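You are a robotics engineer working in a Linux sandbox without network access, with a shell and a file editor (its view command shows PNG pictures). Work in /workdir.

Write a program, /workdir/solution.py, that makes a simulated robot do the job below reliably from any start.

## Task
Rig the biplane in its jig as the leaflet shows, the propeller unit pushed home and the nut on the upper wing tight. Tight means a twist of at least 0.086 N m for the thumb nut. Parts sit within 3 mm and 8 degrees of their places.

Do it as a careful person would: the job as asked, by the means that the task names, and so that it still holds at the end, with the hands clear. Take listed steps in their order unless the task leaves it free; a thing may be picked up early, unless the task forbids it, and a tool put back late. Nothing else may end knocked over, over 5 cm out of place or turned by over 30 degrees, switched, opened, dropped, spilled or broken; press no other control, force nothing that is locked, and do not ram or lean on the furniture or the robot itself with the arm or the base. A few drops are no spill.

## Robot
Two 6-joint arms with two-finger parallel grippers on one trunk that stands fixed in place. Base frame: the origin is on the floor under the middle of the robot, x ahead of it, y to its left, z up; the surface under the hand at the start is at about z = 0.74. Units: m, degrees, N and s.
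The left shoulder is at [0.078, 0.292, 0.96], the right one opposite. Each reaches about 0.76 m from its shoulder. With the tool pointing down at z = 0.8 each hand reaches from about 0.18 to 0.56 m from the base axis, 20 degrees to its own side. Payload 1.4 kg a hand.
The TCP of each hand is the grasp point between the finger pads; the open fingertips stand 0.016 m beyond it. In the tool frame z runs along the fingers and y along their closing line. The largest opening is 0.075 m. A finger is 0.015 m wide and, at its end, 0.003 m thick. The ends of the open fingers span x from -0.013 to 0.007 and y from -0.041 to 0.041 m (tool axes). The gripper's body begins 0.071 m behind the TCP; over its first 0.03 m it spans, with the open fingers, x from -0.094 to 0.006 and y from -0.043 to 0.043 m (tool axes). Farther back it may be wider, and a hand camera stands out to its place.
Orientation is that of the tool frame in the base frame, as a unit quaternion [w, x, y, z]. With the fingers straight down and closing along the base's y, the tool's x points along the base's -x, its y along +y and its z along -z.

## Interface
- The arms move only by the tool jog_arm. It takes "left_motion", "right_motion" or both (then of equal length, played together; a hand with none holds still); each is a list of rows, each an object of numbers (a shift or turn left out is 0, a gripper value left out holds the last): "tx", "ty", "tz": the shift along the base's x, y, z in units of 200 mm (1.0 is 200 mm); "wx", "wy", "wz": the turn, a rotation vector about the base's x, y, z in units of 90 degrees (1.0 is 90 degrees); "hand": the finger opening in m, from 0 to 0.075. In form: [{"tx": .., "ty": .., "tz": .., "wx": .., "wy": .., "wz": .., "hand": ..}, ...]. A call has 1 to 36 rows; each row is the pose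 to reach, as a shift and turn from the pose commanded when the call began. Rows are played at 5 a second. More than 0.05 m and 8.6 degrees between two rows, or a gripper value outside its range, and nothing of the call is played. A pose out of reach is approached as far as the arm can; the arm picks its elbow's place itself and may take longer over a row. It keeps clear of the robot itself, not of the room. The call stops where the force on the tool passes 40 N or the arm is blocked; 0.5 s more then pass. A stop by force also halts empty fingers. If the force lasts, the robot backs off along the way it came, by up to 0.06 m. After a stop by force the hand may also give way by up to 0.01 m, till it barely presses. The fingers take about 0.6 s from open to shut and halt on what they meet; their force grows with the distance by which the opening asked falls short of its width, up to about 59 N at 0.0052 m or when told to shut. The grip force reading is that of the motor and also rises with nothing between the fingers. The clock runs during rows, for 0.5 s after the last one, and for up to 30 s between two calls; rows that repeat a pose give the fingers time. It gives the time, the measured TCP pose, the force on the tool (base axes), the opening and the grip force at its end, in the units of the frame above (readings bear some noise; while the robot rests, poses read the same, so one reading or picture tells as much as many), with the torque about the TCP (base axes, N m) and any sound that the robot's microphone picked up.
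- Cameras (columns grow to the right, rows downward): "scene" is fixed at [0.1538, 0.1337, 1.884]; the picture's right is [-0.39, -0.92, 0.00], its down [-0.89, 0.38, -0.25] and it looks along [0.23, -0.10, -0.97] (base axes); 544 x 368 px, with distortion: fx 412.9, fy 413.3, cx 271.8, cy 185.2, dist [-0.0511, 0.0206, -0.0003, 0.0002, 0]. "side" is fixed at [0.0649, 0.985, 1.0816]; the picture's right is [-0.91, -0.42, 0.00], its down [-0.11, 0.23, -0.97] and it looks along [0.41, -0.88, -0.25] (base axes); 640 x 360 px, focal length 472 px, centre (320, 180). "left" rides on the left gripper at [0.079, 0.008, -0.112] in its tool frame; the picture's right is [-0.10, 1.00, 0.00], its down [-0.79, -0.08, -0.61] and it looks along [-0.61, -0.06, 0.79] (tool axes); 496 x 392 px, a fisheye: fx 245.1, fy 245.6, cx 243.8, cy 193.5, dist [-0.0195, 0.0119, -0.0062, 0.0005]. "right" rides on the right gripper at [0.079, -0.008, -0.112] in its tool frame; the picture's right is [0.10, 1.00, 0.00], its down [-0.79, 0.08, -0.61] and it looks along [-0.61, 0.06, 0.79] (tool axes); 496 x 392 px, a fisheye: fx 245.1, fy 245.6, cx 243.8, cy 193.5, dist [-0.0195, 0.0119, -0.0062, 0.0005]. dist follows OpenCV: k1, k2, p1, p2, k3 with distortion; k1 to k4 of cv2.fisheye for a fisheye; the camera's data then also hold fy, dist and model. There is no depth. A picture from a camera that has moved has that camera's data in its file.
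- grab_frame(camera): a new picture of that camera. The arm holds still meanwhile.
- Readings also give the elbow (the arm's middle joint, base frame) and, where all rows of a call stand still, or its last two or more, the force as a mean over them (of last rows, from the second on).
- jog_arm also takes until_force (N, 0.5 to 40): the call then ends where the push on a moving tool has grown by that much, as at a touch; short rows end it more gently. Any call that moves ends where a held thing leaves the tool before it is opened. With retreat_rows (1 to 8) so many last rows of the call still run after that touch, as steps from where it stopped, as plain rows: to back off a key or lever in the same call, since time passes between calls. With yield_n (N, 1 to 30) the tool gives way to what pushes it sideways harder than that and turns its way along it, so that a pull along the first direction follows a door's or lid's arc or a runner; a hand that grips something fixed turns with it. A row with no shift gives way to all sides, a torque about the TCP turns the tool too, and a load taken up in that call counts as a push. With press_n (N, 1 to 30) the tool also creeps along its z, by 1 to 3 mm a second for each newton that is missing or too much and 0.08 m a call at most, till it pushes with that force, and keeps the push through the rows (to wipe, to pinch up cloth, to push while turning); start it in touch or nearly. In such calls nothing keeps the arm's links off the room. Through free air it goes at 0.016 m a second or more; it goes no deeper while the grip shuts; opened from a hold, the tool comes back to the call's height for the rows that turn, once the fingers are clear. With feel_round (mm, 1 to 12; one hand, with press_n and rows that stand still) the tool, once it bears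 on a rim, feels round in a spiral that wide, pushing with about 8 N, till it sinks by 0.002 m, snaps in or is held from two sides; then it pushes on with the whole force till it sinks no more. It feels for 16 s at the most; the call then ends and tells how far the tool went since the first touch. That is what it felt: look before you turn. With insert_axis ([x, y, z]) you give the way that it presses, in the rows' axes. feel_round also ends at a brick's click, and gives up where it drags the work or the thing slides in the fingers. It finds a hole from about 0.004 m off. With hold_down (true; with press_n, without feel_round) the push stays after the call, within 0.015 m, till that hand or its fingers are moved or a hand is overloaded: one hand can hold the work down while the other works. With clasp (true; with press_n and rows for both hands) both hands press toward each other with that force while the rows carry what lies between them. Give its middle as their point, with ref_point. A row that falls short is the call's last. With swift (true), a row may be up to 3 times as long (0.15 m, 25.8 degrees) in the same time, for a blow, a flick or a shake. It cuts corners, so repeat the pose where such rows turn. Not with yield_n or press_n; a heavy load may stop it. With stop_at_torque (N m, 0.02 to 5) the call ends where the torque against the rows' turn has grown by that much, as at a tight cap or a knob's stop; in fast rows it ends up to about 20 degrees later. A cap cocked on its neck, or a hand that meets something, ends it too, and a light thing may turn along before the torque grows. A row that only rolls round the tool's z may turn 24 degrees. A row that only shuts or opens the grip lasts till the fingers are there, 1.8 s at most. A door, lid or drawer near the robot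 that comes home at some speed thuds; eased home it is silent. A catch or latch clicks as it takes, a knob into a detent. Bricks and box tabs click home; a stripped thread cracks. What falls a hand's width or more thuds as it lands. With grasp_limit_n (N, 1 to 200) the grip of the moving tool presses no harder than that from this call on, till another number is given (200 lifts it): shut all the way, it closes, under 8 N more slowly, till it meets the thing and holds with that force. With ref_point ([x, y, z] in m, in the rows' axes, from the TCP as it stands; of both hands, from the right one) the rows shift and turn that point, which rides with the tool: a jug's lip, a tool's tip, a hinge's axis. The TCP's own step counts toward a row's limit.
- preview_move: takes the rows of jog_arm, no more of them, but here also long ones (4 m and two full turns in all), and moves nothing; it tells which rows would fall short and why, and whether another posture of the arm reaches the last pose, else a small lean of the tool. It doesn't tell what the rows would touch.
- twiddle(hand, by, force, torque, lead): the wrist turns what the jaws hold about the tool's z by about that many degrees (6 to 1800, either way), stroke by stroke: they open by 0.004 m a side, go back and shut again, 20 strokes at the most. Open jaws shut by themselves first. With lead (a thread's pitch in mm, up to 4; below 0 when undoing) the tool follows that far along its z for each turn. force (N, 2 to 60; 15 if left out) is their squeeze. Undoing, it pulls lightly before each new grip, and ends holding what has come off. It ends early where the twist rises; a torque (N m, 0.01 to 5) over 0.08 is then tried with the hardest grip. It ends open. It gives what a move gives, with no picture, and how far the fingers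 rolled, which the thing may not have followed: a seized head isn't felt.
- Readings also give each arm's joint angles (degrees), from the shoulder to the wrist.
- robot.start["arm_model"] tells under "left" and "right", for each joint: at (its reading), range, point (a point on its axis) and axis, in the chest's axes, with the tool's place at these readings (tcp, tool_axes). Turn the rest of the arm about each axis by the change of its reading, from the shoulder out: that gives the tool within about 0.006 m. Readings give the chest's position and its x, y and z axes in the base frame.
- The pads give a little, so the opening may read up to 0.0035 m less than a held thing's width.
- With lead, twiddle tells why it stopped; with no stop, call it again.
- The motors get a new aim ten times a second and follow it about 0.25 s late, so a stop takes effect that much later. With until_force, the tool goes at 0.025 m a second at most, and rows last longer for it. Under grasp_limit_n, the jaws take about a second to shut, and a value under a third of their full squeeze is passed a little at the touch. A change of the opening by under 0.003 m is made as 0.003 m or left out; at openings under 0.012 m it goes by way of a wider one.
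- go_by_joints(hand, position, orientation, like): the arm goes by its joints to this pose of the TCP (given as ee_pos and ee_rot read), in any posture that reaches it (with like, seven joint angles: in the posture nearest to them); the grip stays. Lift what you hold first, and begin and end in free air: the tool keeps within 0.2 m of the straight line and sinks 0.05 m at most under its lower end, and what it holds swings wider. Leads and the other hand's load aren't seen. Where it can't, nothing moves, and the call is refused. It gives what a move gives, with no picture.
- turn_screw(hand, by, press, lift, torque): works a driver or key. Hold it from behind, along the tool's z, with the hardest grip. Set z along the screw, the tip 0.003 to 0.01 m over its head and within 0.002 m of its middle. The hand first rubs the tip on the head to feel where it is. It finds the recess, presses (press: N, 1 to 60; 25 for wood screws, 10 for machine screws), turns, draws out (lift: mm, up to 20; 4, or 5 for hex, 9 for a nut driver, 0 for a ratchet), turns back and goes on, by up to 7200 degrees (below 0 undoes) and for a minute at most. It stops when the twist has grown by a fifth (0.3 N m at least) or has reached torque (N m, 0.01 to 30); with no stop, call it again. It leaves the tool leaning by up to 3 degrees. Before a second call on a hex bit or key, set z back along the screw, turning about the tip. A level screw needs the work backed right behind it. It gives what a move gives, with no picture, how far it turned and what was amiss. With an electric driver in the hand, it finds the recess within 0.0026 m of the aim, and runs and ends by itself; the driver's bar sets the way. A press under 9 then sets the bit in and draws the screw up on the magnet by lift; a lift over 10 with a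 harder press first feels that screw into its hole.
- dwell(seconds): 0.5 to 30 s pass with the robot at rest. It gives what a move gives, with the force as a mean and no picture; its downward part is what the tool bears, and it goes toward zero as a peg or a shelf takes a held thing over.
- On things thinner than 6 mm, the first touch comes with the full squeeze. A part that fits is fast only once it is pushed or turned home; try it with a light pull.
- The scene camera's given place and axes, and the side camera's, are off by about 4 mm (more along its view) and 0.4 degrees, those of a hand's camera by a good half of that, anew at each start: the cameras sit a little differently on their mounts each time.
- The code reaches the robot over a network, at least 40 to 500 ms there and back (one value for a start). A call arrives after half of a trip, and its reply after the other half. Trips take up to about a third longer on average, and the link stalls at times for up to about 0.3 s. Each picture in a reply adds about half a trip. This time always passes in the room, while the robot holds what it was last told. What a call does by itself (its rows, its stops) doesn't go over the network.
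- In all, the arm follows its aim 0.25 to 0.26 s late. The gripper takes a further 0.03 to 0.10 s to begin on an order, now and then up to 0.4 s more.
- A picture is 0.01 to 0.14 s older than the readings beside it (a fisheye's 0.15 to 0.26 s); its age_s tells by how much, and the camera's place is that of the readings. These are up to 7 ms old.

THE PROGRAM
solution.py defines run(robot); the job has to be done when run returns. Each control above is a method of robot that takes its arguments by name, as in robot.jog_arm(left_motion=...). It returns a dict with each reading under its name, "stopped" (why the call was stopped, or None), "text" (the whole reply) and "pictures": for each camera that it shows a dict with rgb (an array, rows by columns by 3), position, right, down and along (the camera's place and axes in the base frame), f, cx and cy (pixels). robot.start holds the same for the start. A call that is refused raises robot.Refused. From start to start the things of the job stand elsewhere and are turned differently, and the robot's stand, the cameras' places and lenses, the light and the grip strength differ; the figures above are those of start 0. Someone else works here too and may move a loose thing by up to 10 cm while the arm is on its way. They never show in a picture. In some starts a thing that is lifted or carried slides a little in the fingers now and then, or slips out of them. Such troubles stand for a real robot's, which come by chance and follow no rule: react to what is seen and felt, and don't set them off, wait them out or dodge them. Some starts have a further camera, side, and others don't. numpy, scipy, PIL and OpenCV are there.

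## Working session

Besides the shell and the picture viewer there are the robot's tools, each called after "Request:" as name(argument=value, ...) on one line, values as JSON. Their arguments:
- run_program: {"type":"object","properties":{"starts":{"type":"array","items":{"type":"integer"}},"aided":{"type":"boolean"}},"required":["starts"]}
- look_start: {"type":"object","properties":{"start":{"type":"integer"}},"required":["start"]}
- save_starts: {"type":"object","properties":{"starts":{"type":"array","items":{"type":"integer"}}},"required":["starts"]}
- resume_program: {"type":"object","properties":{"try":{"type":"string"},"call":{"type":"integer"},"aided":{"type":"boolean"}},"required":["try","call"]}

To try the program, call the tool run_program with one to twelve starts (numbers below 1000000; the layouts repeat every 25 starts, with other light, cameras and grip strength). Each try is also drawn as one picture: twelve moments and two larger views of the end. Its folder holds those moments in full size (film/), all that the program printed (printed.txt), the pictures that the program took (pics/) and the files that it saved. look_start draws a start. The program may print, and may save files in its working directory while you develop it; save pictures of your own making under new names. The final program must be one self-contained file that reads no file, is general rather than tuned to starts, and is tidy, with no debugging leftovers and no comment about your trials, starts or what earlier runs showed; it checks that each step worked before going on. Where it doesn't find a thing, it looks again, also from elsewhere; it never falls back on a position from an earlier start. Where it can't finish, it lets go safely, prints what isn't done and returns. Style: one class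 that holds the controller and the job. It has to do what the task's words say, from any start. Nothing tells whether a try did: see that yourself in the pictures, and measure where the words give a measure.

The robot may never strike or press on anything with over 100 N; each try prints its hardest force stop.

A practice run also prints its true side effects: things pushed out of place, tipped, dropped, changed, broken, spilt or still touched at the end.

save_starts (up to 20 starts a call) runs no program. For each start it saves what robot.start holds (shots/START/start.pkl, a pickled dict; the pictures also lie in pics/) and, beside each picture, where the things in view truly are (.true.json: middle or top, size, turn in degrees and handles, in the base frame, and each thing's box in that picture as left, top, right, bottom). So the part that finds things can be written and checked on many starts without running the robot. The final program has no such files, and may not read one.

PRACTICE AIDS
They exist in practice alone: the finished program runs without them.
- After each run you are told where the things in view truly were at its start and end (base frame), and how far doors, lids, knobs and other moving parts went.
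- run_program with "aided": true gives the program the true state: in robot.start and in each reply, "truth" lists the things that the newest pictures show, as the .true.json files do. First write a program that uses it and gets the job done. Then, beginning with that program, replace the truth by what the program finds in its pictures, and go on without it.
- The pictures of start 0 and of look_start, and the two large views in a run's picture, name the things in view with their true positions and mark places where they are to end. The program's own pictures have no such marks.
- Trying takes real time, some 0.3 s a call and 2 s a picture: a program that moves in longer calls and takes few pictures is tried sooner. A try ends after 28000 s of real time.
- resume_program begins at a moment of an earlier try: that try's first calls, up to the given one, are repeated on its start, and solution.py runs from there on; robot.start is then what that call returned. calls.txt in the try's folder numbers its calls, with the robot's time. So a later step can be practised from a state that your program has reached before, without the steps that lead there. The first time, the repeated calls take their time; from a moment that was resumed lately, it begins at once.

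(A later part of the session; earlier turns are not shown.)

```bash
cd /workdir; wc -l src/*.py
```

```text
   187 src/a_geometry.py
   270 src/b_models.py
   246 src/c_vision.py
    76 src/d_kit.py
   408 src/e_sense.py
   223 src/f_move.py
   496 src/g_hold.py
    77 src/g_nut.py
   270 src/h_job.py
   182 src/z_dev.py
  2435 total
```

```bash
cd /workdir; cat src/g_hold.py
```

```text
    # ---- fine moves

    def slide(self, hand, goal, pace=0.3):
        """Takes the tool to a pose in a straight line."""
        start = self.where(hand + " tool")
        way = difference(goal, start)
        shares = np.linspace(0, 1, int(norm(way[:3]) / 0.01) + 2)[1:]
        path = self.reach(hand, shifted(np.tile(start, (len(shares), 1, 1)), shares[:, None] * way))
        return self.glide(hand, np.clip(path, JOINT_LOW, JOINT_HIGH), pace)

    def nudge(self, hand, step):
        """Moves joints a little, each by a short pulse beyond its friction, and learns how strong that has to be."""
        arm, ways = self.arms[hand], np.sign(step)
        before, side = arm.q, ((ways > 0).astype(int), np.arange(6))
        self.send(hand, [before + ways * arm.pulses[side] + step / PULSE_GAIN, before + step + arm.bias])
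        moved = (arm.q - before) * ways
        change = 0.4 * (np.abs(step) - moved) / PULSE_GAIN + 0.15 * DEG * (moved < 0.04 * DEG)
        arm.pulses[side] = np.clip(arm.pulses[side] + np.abs(ways) * change, 0.5 * PULSE, 1.7 * PULSE)

    def correct(self, hand, goal, weights, tolerance, joints=range(6)):
        """Nudges the joints that promise most, unless the tool is at a pose already.  The weights rate a motion about the origin."""
        arm, frames = self.arms[hand], self.frames(hand)
        miss = weights @ lever(-frames[6, :3, 3]) @ difference(goal, frames[6])
        if norm(miss) < tolerance:
            return True
        slopes, choices = weights @ screws(frames), []
        sizes = (slopes**2).sum(0)
        for used in np.array(list(itertools.product(*((0, 1) if j in joints else (0,) for j in range(6))))[1:]):
            part = slopes * used
            step = np.linalg.solve(part.T @ part + np.diag(0.03 * sizes + 1e-7), part.T @ miss)
            choices.append((norm(miss - slopes @ step)**2 + sizes @ (used * SCATTER**2 + 0.03 * step**2), step))
        step = min(choices, key=lambda choice: choice[0])[1]
        if np.abs(step).max() > 0.9 * DEG or step[1]:
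            self.glide(hand, [arm.q + step], 0.3)
        else:
            self.nudge(hand, step)
        return False

    def settle(self, hand, goal, tolerance):
        """Takes the tool to a pose in a straight line and corrects what is left."""
        self.slide(hand, goal)
        weights = np.diag([1, 1, 1, 0.03, 0.03, 0.03]) @ lever(goal[:3, 3])
        return any(self.correct(hand, goal, weights, tolerance) for _ in range(5))

    # ---- choosing grips

    def grips(self, name, u):
        """Ways to hold a part, made from numbers between -1 and 1: the tool's poses in the part's frame, and what speaks against them."""
        sites = PARTS[name].sites
        centre, spread, yaw, count, width, slant, cost, roll = (np.array(column, float)[pick(u[:, 0], len(sites))] for column in zip(*sites))
        centre, depth, tilt = (centre + u[:, 1:4] * spread) * MM, 4.5 + 8.5 * u[:, 4], u[:, 5] * slant
        aligned = turned(Z, (yaw + 360 * pick(u[:, 6], count) / count) * DEG) @ turned(X, roll * DEG) @ turned(Y, np.pi * (1 + 0.8 * u[:, 7]))
        turn, axis = turned(Y, tilt * DEG) @ aligned, aligned[:, :3, 1]
        tool = pose(centre) @ turn @ pose(np.c_[2 - 0.15 * depth + 3 * u[:, 8], 0 * depth, -depth] * MM)
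        tip = depth + np.abs((turn[:, :3, 2] * axis).sum(1)) * width / 2
        cost = cost + 0.5 * (u[:, 1:4]**2 * (spread > 0)).sum(1) + (tilt / 9)**2 + (np.maximum(tip - 7, 0) / 4)**2 + 0.5 * u[:, 8]**2
        return Bag(tool=tool, centre=centre, axis=axis, width=width * MM, cost=np.where(tip < 13.5, cost, np.inf))

    def graspable(self, name, grips):
        """Which grips touch their part with the pads alone, with the jaws shut on it or open."""
        good = np.ones(len(grips.tool), bool)
        for piece in self.pieces:
            margin = 0.3 * piece.shape.spacing
            for extra in (margin + 0.8 * MM, 0.009)[:1 + abs(piece.jaw)] if piece.link == 6 else ():
                places = grips.tool[good] @ pose(np.multiply.outer(piece.jaw * (grips.width[good] / 2 + extra), Y))
                good[good] = ~touches(self.shapes[name], apply(places, piece.shape.skin), margin).any(1)
        return good

    def may_do(self, tools, widths, hands, terrain):
        """A quick test of poses of the tool: which are in reach of their hands and keep the gripper's corners off the terrain."""
        good = tools[:, 2, 2] < 0.3
        for piece in (piece for piece in self.pieces if piece.link == 6):
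            corners = piece.shape.corners + np.multiply.outer(piece.jaw * (widths[good, None] / 2 + 0.008), Y)
            points = corners @ tools[good, :3, :3].swapaxes(1, 2) + tools[good, None, :3, 3]
            good[good] = (points[..., 2] > height_at(terrain, points) - 0.5 * MM).all(1)
        for h, hand in enumerate(HANDS):
            k = good & (hands == h)
            good[k] = (joint_room(self.reach(hand, tools[k])) > 0) & (self.arms[hand].load is None)
        return good

    def rate(self, hand, tools, widths, end):
        """What speaks against having the tool at these poses at one end of a carry; 100 or more where it can't be done."""
        q, backed, risen = (self.reach(hand, t) for t in (tools, tools @ pose(-0.03 * Z), pose(end.rise) @ tools))
        room, widths = np.minimum(joint_room(q), np.minimum(joint_room(backed), joint_room(risen)) + 2 * DEG), np.minimum(widths + 0.016, OPEN)
        cost, free = (np.clip(12 - room / DEG, 0, 14) / 7)**2 + 1.5 * (1 + tools[:, 2, 2]) + 3, room > 2 * DEG
        free[free] = self.fits(hand, q[free], end.terrain, 1 * MM, widths[free], False, 0.5 * MM)
        free[free] = self.fits(hand, backed[free], end.terrain, 2.5 * MM, widths[free], False)
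        cost += 100 * ~free
        for margin, floor in ((3 * MM, 1.7 * MM), (6 * MM, 3 * MM)):
            free[free] = self.fits(hand, q[free], end.terrain, margin, widths[free], False, floor)
            cost -= 1.5 * free
        return cost

    def carries(self, name, start, end):
        """Searches, for each pair of poses at the two ends of a carry, the best hand and grip; all found, the best first."""
        shape, (axis, count, flips), pairs = self.shapes[name], PARTS[name].symmetry, max(len(start.places), len(end.places))
        u, found = self.rng.uniform(-1, 1, (25000, 19)), None
        for spread in (0.3, 0.2, 0.15, 0.1, 0.06, 0):
            c = self.grips(name, u)
            c.u, c.hand, c.pair, c.twin = u, pick(u[:, 9], 2), pick(u[:, 10], pairs), turned(axis, 2 * np.pi * pick(u[:, 11], count) / count)
            if flips:
                flipped = turned(X, np.pi * pick(u[:, 12], 2) * (abs(self.where(name)[2, 2]) < 0.9))
                c.twin = pose(shape.middle) @ c.twin @ flipped @ pose(-shape.middle)
            for key, side, first in (("start", start, 13), ("end", end, 16)):
                places, tilt = side.places[c.pair % len(side.places)] @ (c.twin if key == "end" else np.eye(4)), c.u[:, first:first + 3]
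                askew = shifted(places @ pose(c.centre), np.c_[0 * tilt, tilt**3 * side.slack * DEG]) @ pose(-c.centre)
                if key == "end":
                    askew[:, 2, 3] += apply(places, shape.corners)[..., 2].min(1) - apply(askew, shape.corners)[..., 2].min(1)
                vars(c)[key], c.cost = askew, c.cost + 3 * (tilt**6).sum(1) * (side.slack > 0)
                c = subset(c, np.isfinite(c.cost) & self.may_do(askew @ c.tool, c.width, c.hand, side.terrain))
            c = subset(c, slice(1000))
            c = subset(c, self.graspable(name, c))
            for h, hand in enumerate(HANDS):
                k = c.hand == h
                c.cost[k] += self.rate(hand, c.start[k] @ c.tool[k], c.width[k], start) + self.rate(hand, c.end[k] @ c.tool[k], c.width[k], end)
            found = c if found is None else Bag(**{key: np.concatenate([value, vars(found)[key]]) for key, value in vars(c).items()})
            found = subset(found, np.argsort(found.cost))
            if (found.cost < 2).sum() > 15 * np.sqrt(pairs):
                break
            u = self.rng.uniform(-1, 1, (6000 if (found.cost < 100).any() else 50000, 19))
            if len(found.cost):
                elite = found.u[np.argsort(found.cost + self.rng.uniform(0, 20 * spread, len(found.cost)))[:80]]
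                mutants = np.clip(self.rng.choice(elite, 5000) + spread * self.rng.normal(size=(5000, 19)) * self.rng.random((5000, 1)) * 1.5, -1, 1)
                u[:5000] = np.where(self.rng.random(mutants.shape) < 0.05 + 0.5 * (np.arange(19) == 10), u[:5000], mutants)
        return subset(found, found.cost < 100)

    def stopovers(self, name, terrain):
        """Places where a part can wait for another grip: upright or, if it isn't upright now, also on its sides."""
        part = PARTS[name]
        sides = [up for up in part.ups if np.dot(up, part.ups[0]) < 0.5 and self.where(name)[2, :3] @ part.ups[0] < 0.5]
        if part.holder == "tray" and self.where(name)[2, 2] > 0.5:
            sockets = [strut for strut in ("left strut", "right strut") if strut not in self.fitted and strut != name]
            return np.array([self.seat_of(strut) for strut in sockets]).reshape(-1, 4, 4)
        return np.concatenate([self.spots(name, terrain, up)[:60 // (1 + len(sides))] for up in part.ups[:1] + sides])

    def spots(self, name, terrain, up):
        """Free places on the bench or the rack where a part can lie with some side up."""
        n, shape, standing = 4000, self.shapes[name], upright(up)
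        points = apply(standing, shape.skin)
        feet = points[points[:, 2] < points[:, 2].min() + 1.5 * MM]
        spots = self.rng.uniform((-0.14, -0.45, 0), (0.2, 0.3, 0), (n, 3)) - points[:, 2].min() * Z
        places = self.where("jig") @ pose(spots, self.rng.uniform(-np.pi, np.pi, (n, 1)) * Z)
        soles, level = apply(places, feet), self.where("bench")[2, 3]
        around = np.stack([height_at(terrain, soles + 0.007 * step) for step in (X, -X, Y, -Y)], -1) - level
        on_bench = apply(inverse(self.where("bench")), soles)[..., 0].min(1) > self.shapes["bench"].corners[:, 0].min() + 0.014
        good = on_bench & (np.ptp(around, axis=2).max(1) < 1.5 * MM) & (around.min((1, 2)) > -2 * MM) & (around.max((1, 2)) < 6.5 * MM)
        places, lift = places[good], around[good].max((1, 2))
        places[:, 2, 3] += lift
        body = apply(places, points)
        clear = (np.maximum(body[..., 2] - 2 * MM, (level + lift + 1.5 * MM)[:, None]) > height_at(terrain, body, 0.014)).all(1)
        places = (places[clear] @ standing)[:60]
        if PARTS[name].holder == "rack":
            racked = self.where("rack") @ pose(self.rng.uniform((-20, -14, 14.8), (170, 14, 14.8), (200, 3)) * MM, self.rng.normal(size=(200, 1)) * 5 * DEG * Z)
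            body = apply(racked, shape.skin)
            places = np.concatenate([racked[(height_at(terrain, body, 0.01) < body[..., 2] + 1.5 * MM).all(1)][:30], places[:10]])
        return places

    def seat_of(self, name):
        on = SEATS[name].on
        return (self.where(on) if on in self.fitted + ["jig"] else self.seat_of(on)) @ pose(SEATS[name].at)

    def in_the_way(self, name, of):
        """Whether a part lies where another is to go."""
        points, there = apply(self.where(name), self.shapes[name].skin), apply(self.seat_of(of), self.shapes[of].skin)
        gaps, nearest = cKDTree(there[:, :2]).query(points[:, :2])
        return ((gaps < 0.03) & (points[:, 2] > there[nearest, 2] - 0.022)).any()

    def plan(self, name, early=False):
        """Chooses a carry that takes a part to its seat or else to a spot from where that can be done.

        Early, it reckons with the parts that are to be fitted before this one."""
        part, seat, goal = PARTS[name], SEATS[name], self.seat_of(name)
        first = [other for other in list(PARTS)[:list(PARTS).index(name)] if other not in self.fitted and early]
        seated = [(self.shapes[other], self.seat_of(other)) for other in first]
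        now, later = self.terrain(name), self.terrain(name, *first, extra=seated)

        def end(places, terrain, slack=part.slack, rise=0.025 * Z):
            return Bag(places=places.reshape(-1, 4, 4), terrain=terrain, slack=slack, rise=rise)

        last, choices = end(goal, later, seat.slack, -goal[:3, :3] @ seat.way * (seat.depth + 0.012)), []
        if not any(self.in_the_way(name, other) for other in first):
            direct = self.carries(name, end(self.where(name), later), last)
            choices += [Bag(**vars(subset(direct, 0)), total=direct.cost[0], spot=False)] if len(direct.cost) else []
        spots = self.stopovers(name, self.terrain(name, extra=seated)) if not choices or choices[0].total > 7 else []
        if len(spots):
            onward = 40 + 3 * norm(rotvec(spots @ inverse(goal)))
            ups = self.carries(name, end(spots, later), last)
            np.minimum.at(onward, ups.pair, ups.cost)
            good = np.flatnonzero(onward < onward.min() + 4)
            downs = self.carries(name, end(self.where(name), now), end(spots[good], now))
            if not len(downs.cost):
                good, downs = np.arange(len(spots)), self.carries(name, end(self.where(name), now), end(spots, now))
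            totals = 0.6 * downs.cost + onward[good[downs.pair]] + 2
            choices += [Bag(**vars(subset(downs, totals.argmin())), total=totals.min(), spot=True)] if len(totals) else []
        return min(choices, key=lambda choice: choice.total, default=None)

    # ---- holding

    def take(self, name, carry):
        """Grips a part and lifts it.  Gives whether it is in the hand."""
        hand = HANDS[carry.hand]
        arm, grip = self.arms[hand], inverse(self.where(name)) @ carry.start @ carry.tool
        opening = min(carry.width + 0.016, OPEN)
        if not self.travel(hand, self.reach(hand, self.where(name) @ grip @ pose(-0.03 * Z)), opening):
            return False
        for back, tolerance in ((0.016, 2 * MM), (0, 1.2 * MM)):
            if not self.sees(self.look(hand), name):
                self.withdraw(hand)
                return False
            self.settle(hand, self.where(name) @ grip @ pose(-back * Z), tolerance)
        self.look(hand)
        self.send(hand, [arm.command] * 7, 0, grasp_limit_n=SQUEEZE)
        if not max(carry.width - 0.006, 0.0003) < arm.width < carry.width + 0.004:
            self.withdraw(hand, opening)
            self.loosen(name, six(3, 5))
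            return False
        tool = self.where(hand + " tool")
        held = inverse(tool) @ self.where(name)
        centre, askew = apply(held, carry.centre), np.cross(held[:3, :3] @ carry.axis, carry.tool[:3, :3].T @ carry.axis)
        end = inverse(self.where("jig") if carry.spot else self.seat_of(name)) @ carry.end @ inverse(carry.twin)
        arm.load, arm.grip = name, Bag(width=arm.width, open=opening, end=end, tries=2 * carry.spot)
        self.put(name, tool @ pose(centre * (X + Z), askew) @ pose(-centre) @ held @ inverse(carry.twin), six(1, 2), hand + " tool")
< truncated lines 224-243 >
... self.withdraw(hand, arm.grip.open)

    def put_down(self, hand):
        """Stands the part in a hand on the spot that was planned for it.  Gives whether it could get there."""
        name, place = self.arms[hand].load, self.where("jig") @ self.arms[hand].grip.end
        if not self.allows(hand, place) or not self.travel(hand, self.reach(hand, pose(0.025 * Z) @ self.tool_for(hand, place))):
            return False
        self.look(hand)
        self.settle(hand, self.tool_for(hand, pose(0.5 * MM * Z) @ place), 1.5 * MM)
        self.let_go(hand, six(2, 2 + PARTS[name].slack / 3))
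        self.look(hand)
        self.unsure.add(name)
        return True

    def allows(self, hand, places, margin=0):
        """Whether a hand, as it now holds its part, can bring it to one pose or to each of many and let go there."""
        arm, tools = self.arms[hand], self.tool_for(hand, places).reshape(-1, 4, 4)
        good = joint_room(self.reach(hand, pose(0.02 * Z) @ tools)) > 0
        good[good] = self.fits(hand, self.reach(hand, tools[good]), self.terrain(), margin - 1 * MM, arm.width + 0.008, False, margin - 1 * MM)
        return good

    def set_aside(self, hand):
        """Lays the part in a hand on a free spot, as nearly level as its grip allows."""
        n, name = 3000, self.arms[hand].load
        shape, terrain = self.shapes[name], self.terrain()
        self.clear(hand)
        for up in sorted(PARTS[name].ups, key=lambda up: -self.where(name)[2, :3] @ up):
            spots = self.spots(name, terrain, up)
            if not len(spots):
                continue
            spots, tilts = self.rng.choice(spots, n), unit(self.rng.normal(size=(n, 3)) * (X + Y)) * np.linspace(0, 1.15, n)[:, None]**2
            places = shifted(spots @ pose(shape.middle), np.c_[0 * tilts, tilts]) @ pose(-shape.middle)
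            places[:, 2, 3] += apply(spots, shape.corners)[..., 2].min(1) - apply(places, shape.corners)[..., 2].min(1)
            for place in places[self.allows(hand, places, 2.5 * MM)][:4]:
                self.arms[hand].grip.end = inverse(self.where("jig")) @ place
                if self.put_down(hand):
                    return
        raise RuntimeError(f"there is no room to put the {name} down")

    # ---- pushing

    def levers(self, hand, point, way):
        """How far a point that rides with a hand goes some way with each joint."""
        return way @ (lever(point) @ screws(self.frames(hand)))[:3]

    def relax(self, hand):
        self.send(hand, [self.arms[hand].q + self.arms[hand].bias])

    def swing(self, hand, point, drop, force):
        """Lowers a point by the shoulder alone till it has sunk so far or is met with a force."""
        arm = self.arms[hand]
        start, levers, lead = arm.q, self.levers(hand, point, -Z), arm.band[1]
        while levers @ (arm.q - start) < drop and start[1] + lead - arm.q[1] < arm.band[1] + 0.8 * DEG + force * levers[1] / STIFFNESS[1]:
            if not self.send(hand, [start + arm.bias + np.eye(6)[1] * (lead + step * DEG) for step in (0.1, 0.2, 0.3, 0.3)]):
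                break
            lead += 0.3 * DEG
            log("  swing lead %.2f" % (lead / DEG), (arm.q - start) / DEG, "sunk %.2f" % (levers @ (arm.q - start) / MM))

    def push(self, hand, point, force, shake=0):
        """Pushes at a point with a force, while the turret and the wrist tremble if asked to, and keeps pushing."""
        arm, levers = self.arms[hand], self.levers(hand, point, unit(force))
        goal = arm.q + arm.bias + norm(force) * levers / STIFFNESS + np.eye(6)[1] * arm.band * -unit(force)[2]
        beats = np.sign(np.sin(np.outer(np.arange(24) + 0.5, [np.pi, 0, 0, np.pi / 2, np.pi, np.pi / 3])))
        trembles = shake * beats * PULSE * np.minimum(np.linspace(0.8, 2.5, 24), 1.3)[:, None]
        self.send(hand, list(np.linspace(arm.command, goal, 5)[1:]) + list(goal + trembles)[:24 * (shake > 0)] + [goal])

    def guard(self, hand, name):
        """Holds shut fingers just over the plane, so that it can't tip when a part is pushed in, with their camera on the seat."""
        n, seat, other, terrain = 40000, SEATS[name], OTHER[hand], self.terrain()
        pivot, patches = seat.seesaw[0], self.rng.choice(seat.seesaw[1:].reshape(-1, 2, 3), n)
        spots, leans = self.rng.uniform(patches[:, 0], patches[:, 1]), np.c_[self.rng.uniform(-75, 75, (n, 2)), np.zeros(n)] * DEG
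        tools = pose(turn=leans) @ turned(Z, self.rng.uniform(-np.pi, np.pi, n)) @ turned(Y, np.pi)
        tips = apply(tools, FINGERTIP)
        tools[:, :3, 3] = spots - tips[np.arange(n), tips[..., 2].argmin(1)] + 1.3 * MM * Z
        places = self.where(seat.on) @ tools
        q, above, high = (self.reach(hand, pose(lift * Z) @ places) for lift in (0, 0.003, 0.025))
        k = np.flatnonzero((np.minimum(joint_room(q), joint_room(high)) > 5 * DEG) & (norm(leans) < 78 * DEG))
        k = k[self.fits(hand, above[k], terrain, 5 * MM, 0, floor=2 * MM)]
        for postures, other_q in ((q, None), (high, None), (q, self.reach(other, self.aim(other, 0)))):
            k = k[self.apart(hand, postures[k], 0.018, other_q, 0)]
        outward = unit((seat.at - pivot) * (X + Y))
        ratios = (seat.at - pivot) @ outward / ((pivot - spots[k]) @ outward)
        twists = screws(self.frames(hand, q[k]))
        levers = twists[:, 2] + np.cross(twists[:, 3:].swapaxes(1, 2), apply(self.where(seat.on), spots[k])[:, None])[..., 2]
        gives = ratios * (1.3 * MM + 4 * ratios * (levers**2 / STIFFNESS).sum(1))
        firm = np.argsort(gives * self.rng.uniform(1, 2.5, len(k)))[:40]
        costs = self.doubts_from(hand, q[k[firm]], self.mouth(name), [name], seat.on) + 0.12 * gives[firm]
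        log("guard", len(k), np.sort(costs)[:3] / MM, gives[firm][np.argsort(costs)][:3] / MM)
        best = next((i for i in k[firm][np.argsort(costs)][:4] if self.travel(hand, high[i], 0)), None)
        if best is None:
            return False
        for lift in (0.008, 0):
            self.look(hand)
            self.settle(hand, pose(lift * Z) @ self.where(seat.on) @ tools[best], 1.2 * MM + lift)
        log("guarding at", spots[best] / MM, "lean", leans[best] / DEG, mmdeg(difference(self.where(hand + " tool"), self.where(seat.on) @ tools[best])))
        return True

    def press(self, name, spot, force):
        """Pushes a part home at a spot of it, with the tips or the back of shut fingers.  Gives whether they could get there."""
        n, terrain, way = 9000, self.terrain(), SEATS[name].way
        faces, leans = self.rng.integers(len(FINGER_FACES), size=n), np.c_[self.rng.uniform(-1, 1, (n, 2)), np.zeros(n)]
        touches, limits = np.array([upright(normal) @ pose(np.multiply(place, -MM)) for place, normal, _ in FINGER_FACES]), np.array([face[2] for face in FINGER_FACES])
        tools = (pose(spot) @ inverse(upright(way)) @ pose(turn=leans * limits[faces, None] * DEG)
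                 @ turned(Z, self.rng.uniform(-np.pi, np.pi, n)) @ touches[faces])
        for hand in (hand for hand in self.nearer(self.middle(name)) if not self.arms[hand].load):
            q, near, far = (self.reach(hand, self.where(name) @ pose(-back * way) @ tools) for back in (0, 0.007, 0.018))
            k = np.flatnonzero(np.minimum(joint_room(q), joint_room(far)) > 6 * DEG)
            k = k[self.fits(hand, near[k], terrain, 2 * MM, 0) & self.fits(hand, far[k], terrain, 7 * MM, 0)]
            k = k[np.argsort(norm(leans[k]) + 1.5 * (faces[k] > 0))][:4]
            best = next((i for i in k if self.clear(hand) and self.travel(hand, far[i], 0)), None)
            if best is None:
                continue
            log("press", hand, faces[best], leans[best], q[best] / DEG)
            for back in (0.012, 0.003):
                self.look(hand)
                self.settle(hand, self.where(name) @ pose(-back * way) @ tools[best], 0.4 * MM + 0.15 * back)
            self.slide(hand, self.seat_of(name) @ pose(1 * MM * way) @ tools[best])
            point, heading = apply(self.where(name), spot), self.seat_of(name)[:3, :3] @ unit(way - 0.1 * Z)
            self.push(hand, point, min(force, 0.03 / (self.levers(hand, point, heading)**2 / STIFFNESS).sum()) * heading)
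            self.relax(hand)
            self.slide(hand, self.seat_of(name) @ pose(-0.018 * way) @ tools[best])
            self.put(name, self.seat_of(name), six(1.5, 2))
            return True
        return False

    def lift(self, hand):
        self.slide(hand, pose(0.025 * Z) @ self.where(hand + " tool"))

    # ---- fitting

    def aim(self, hand, lift):
        """The pose of the tool that has the part which it holds so far before its seat, as that was while at rest."""
        arm = self.arms[hand]
        return self.tool_for(hand, self.where("jig") @ arm.grip.seat @ pose(-lift * SEATS[arm.load].way) @ arm.grip.end)

    def note_seat(self, hand):
        self.arms[hand].grip.seat = inverse(self.where("jig")) @ self.seat_of(self.arms[hand].load)

    def mouth(self, name):
        seat = SEATS[name]
        return apply(self.seat_of(name), seat.keys.mean(0) - seat.depth * seat.way)

    def gaps(self, name):
        """How far each of a part's key points is from its place, in the seat's axes."""
        return apply(inverse(self.seat_of(name)) @ self.where(name), SEATS[name].keys) - SEATS[name].keys

    def height(self, name):
        return -self.gaps(name).mean(0) @ SEATS[name].way

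    def is_within(self, name, height):
        """Whether a part is in line with its seat and at most so far short of it."""
        gaps, way = self.gaps(name), SEATS[name].way
        return norm(np.cross(gaps, way)).max() < 2 * MM and -1.5 * MM < self.height(name) < height

    def is_home(self, name, slack=1 * MM):
        """Whether a part is as far in its seat as it goes when let go, give or take a slack."""
        seat, tilt = SEATS[name], norm(self.seat_of(name)[:3, 2] - self.where(name)[:3, 2])
        if name == "nut":
            return norm(self.gaps(name)[0, :2]) < 1 * MM + slack and self.height(name) < seat.rest + slack and tilt < 12 * DEG
        return self.is_within(name, seat.rest + slack) and (-self.gaps(name) @ seat.way).max() < seat.rest + 1.4 * slack and tilt < 6.5 * DEG

    def is_level(self):
        """Whether the plane rests in its jig."""
        return all(self.is_home(name) for name in itertools.takewhile(self.fitted.__contains__, PLANE))

    def look_twice(self, hand):
        return [self.look(hand), self.look(OTHER[hand])]

    def entry(self, hand):
        """How the tool moves about the origin when the part in it goes one unit toward its seat by the fewest joints."""
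        name, twists = self.arms[hand].load, screws(self.frames(hand))
        way, moves = self.seat_of(name)[:3, :3] @ SEATS[name].way, lever(self.mouth(name)) @ twists
        if SEATS[name].way[2]:
            return twists[:, 1] / (way @ moves[:3, 1])
        return twists[:, [0, 3]] @ np.linalg.solve(moves[:2, [0, 3]], way[:2])

    def line_up(self, hand, tolerance):
        """Nudges a part, under both cameras, to where its entry leads into its seat's mouth."""
        name = self.arms[hand].load
        seat = SEATS[name]
        for attempt in range(24):
            self.look_twice(hand)
            if not self.is_level():
                return False
            self.note_seat(hand)
            way, keys = self.seat_of(name)[:3, :3] @ seat.way, apply(self.where(name), seat.keys)
            moves, entry, tool = np.array([lever(key)[:3] for key in keys]), self.entry(hand), self.where(hand + " tool")
            aside = np.vstack((np.eye(3) - np.outer(way, way)) @ moves) / np.sqrt(len(keys))
            weights = np.vstack([aside, 0.012 * np.eye(6)[3:]]) @ (np.eye(6) - np.outer(entry, way @ moves.mean(0)))
            goal, hover = self.aim(hand, seat.depth), self.height(name) - seat.depth
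            self.show(name, "miss %.2f" % (norm(weights @ lever(-tool[:3, 3]) @ difference(goal, tool)) / MM))
            if seat.way[2] and 7.5 * MM < hover < 17 * MM:
                self.swing(hand, self.mouth(name), hover - 6.5 * MM, 0)
                self.relax(hand)
            elif not 1 * MM < hover < 7.5 * MM:
                self.slide(hand, shifted(goal, lever(goal[:3, 3]) @ entry * -MM * (10 if seat.way[2] and hover > 5 * MM else 4.5)))
            elif self.correct(hand, goal, weights, tolerance * (1 + attempt / 12), (0, 2, 3, 4, 5)):
                return True
        return False

    def watch(self, hand, name):
        """Brings a hand's camera to where it sees a part meet its seat."""
        return any(self.view(hand, self.mouth(name), [name], reference=SEATS[name].on, distances=(far, far + 0.1)) for far in (0.12, 0.22, 0.32))

    def edge_on(self, hand, height):
        """Nudges the part in a hand along its entry till it is only so far short of its seat."""
        name = self.arms[hand].load
        weights = np.diag([1, 1, 0, 0, 0, 0]) @ lever(self.mouth(name))
        for _ in range(int((self.height(name) - height) / (1.5 * MM)) + 2):
            if self.height(name) > height:
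                self.correct(hand, self.aim(hand, max(self.height(name) - 2 * MM, height - 0.5 * MM)), weights, 0, (0, 3))
                self.show(name, "edging")

    def work_in(self, hand, force):
        """Shakes the part in a hand while pushing it toward its seat."""
        name = self.arms[hand].load
        self.push(hand, apply(self.where(name), SEATS[name].keys.mean(0)), force * self.seat_of(name)[:3, :3] @ SEATS[name].way, 1)
        self.relax(hand)
        self.look_twice(hand)
        self.show(name, "shaken")

    def insert(self, hand):
        """Takes the part in a hand into its seat.  Gives whether it is in far enough to be let go."""
        name = self.arms[hand].load
        seat = SEATS[name]
        inside = seat.depth - 2 * MM
        for attempt in range(6):
            if attempt:
                self.slide(hand, self.aim(hand, seat.depth + 0.007))
            if not self.line_up(hand, seat.play):
                continue
            if seat.way[2]:
                self.swing(hand, self.mouth(name), self.height(name) - inside + 0.5 * MM, 1)
            else:
                self.edge_on(hand, inside - 0.5 * MM)
            self.relax(hand)
            self.look_twice(hand)
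            self.show(name, "swung")
            if not self.is_within(name, inside):
                self.work_in(hand, 1.5)
            if self.is_within(name, inside):
                break
        else:
            return False
        self.checkpoint("entered " + name)
        for force in (0, 2, 3, 4):
            if self.is_within(name, seat.rest):
                break
            if force and self.is_level():
                self.work_in(hand, force)
            self.slide(hand, pose(-0.7 * MM * Z) @ self.aim(hand, 0))
            self.look_twice(hand)
            self.show(name, "lowered")
        return self.is_within(name, inside)
```

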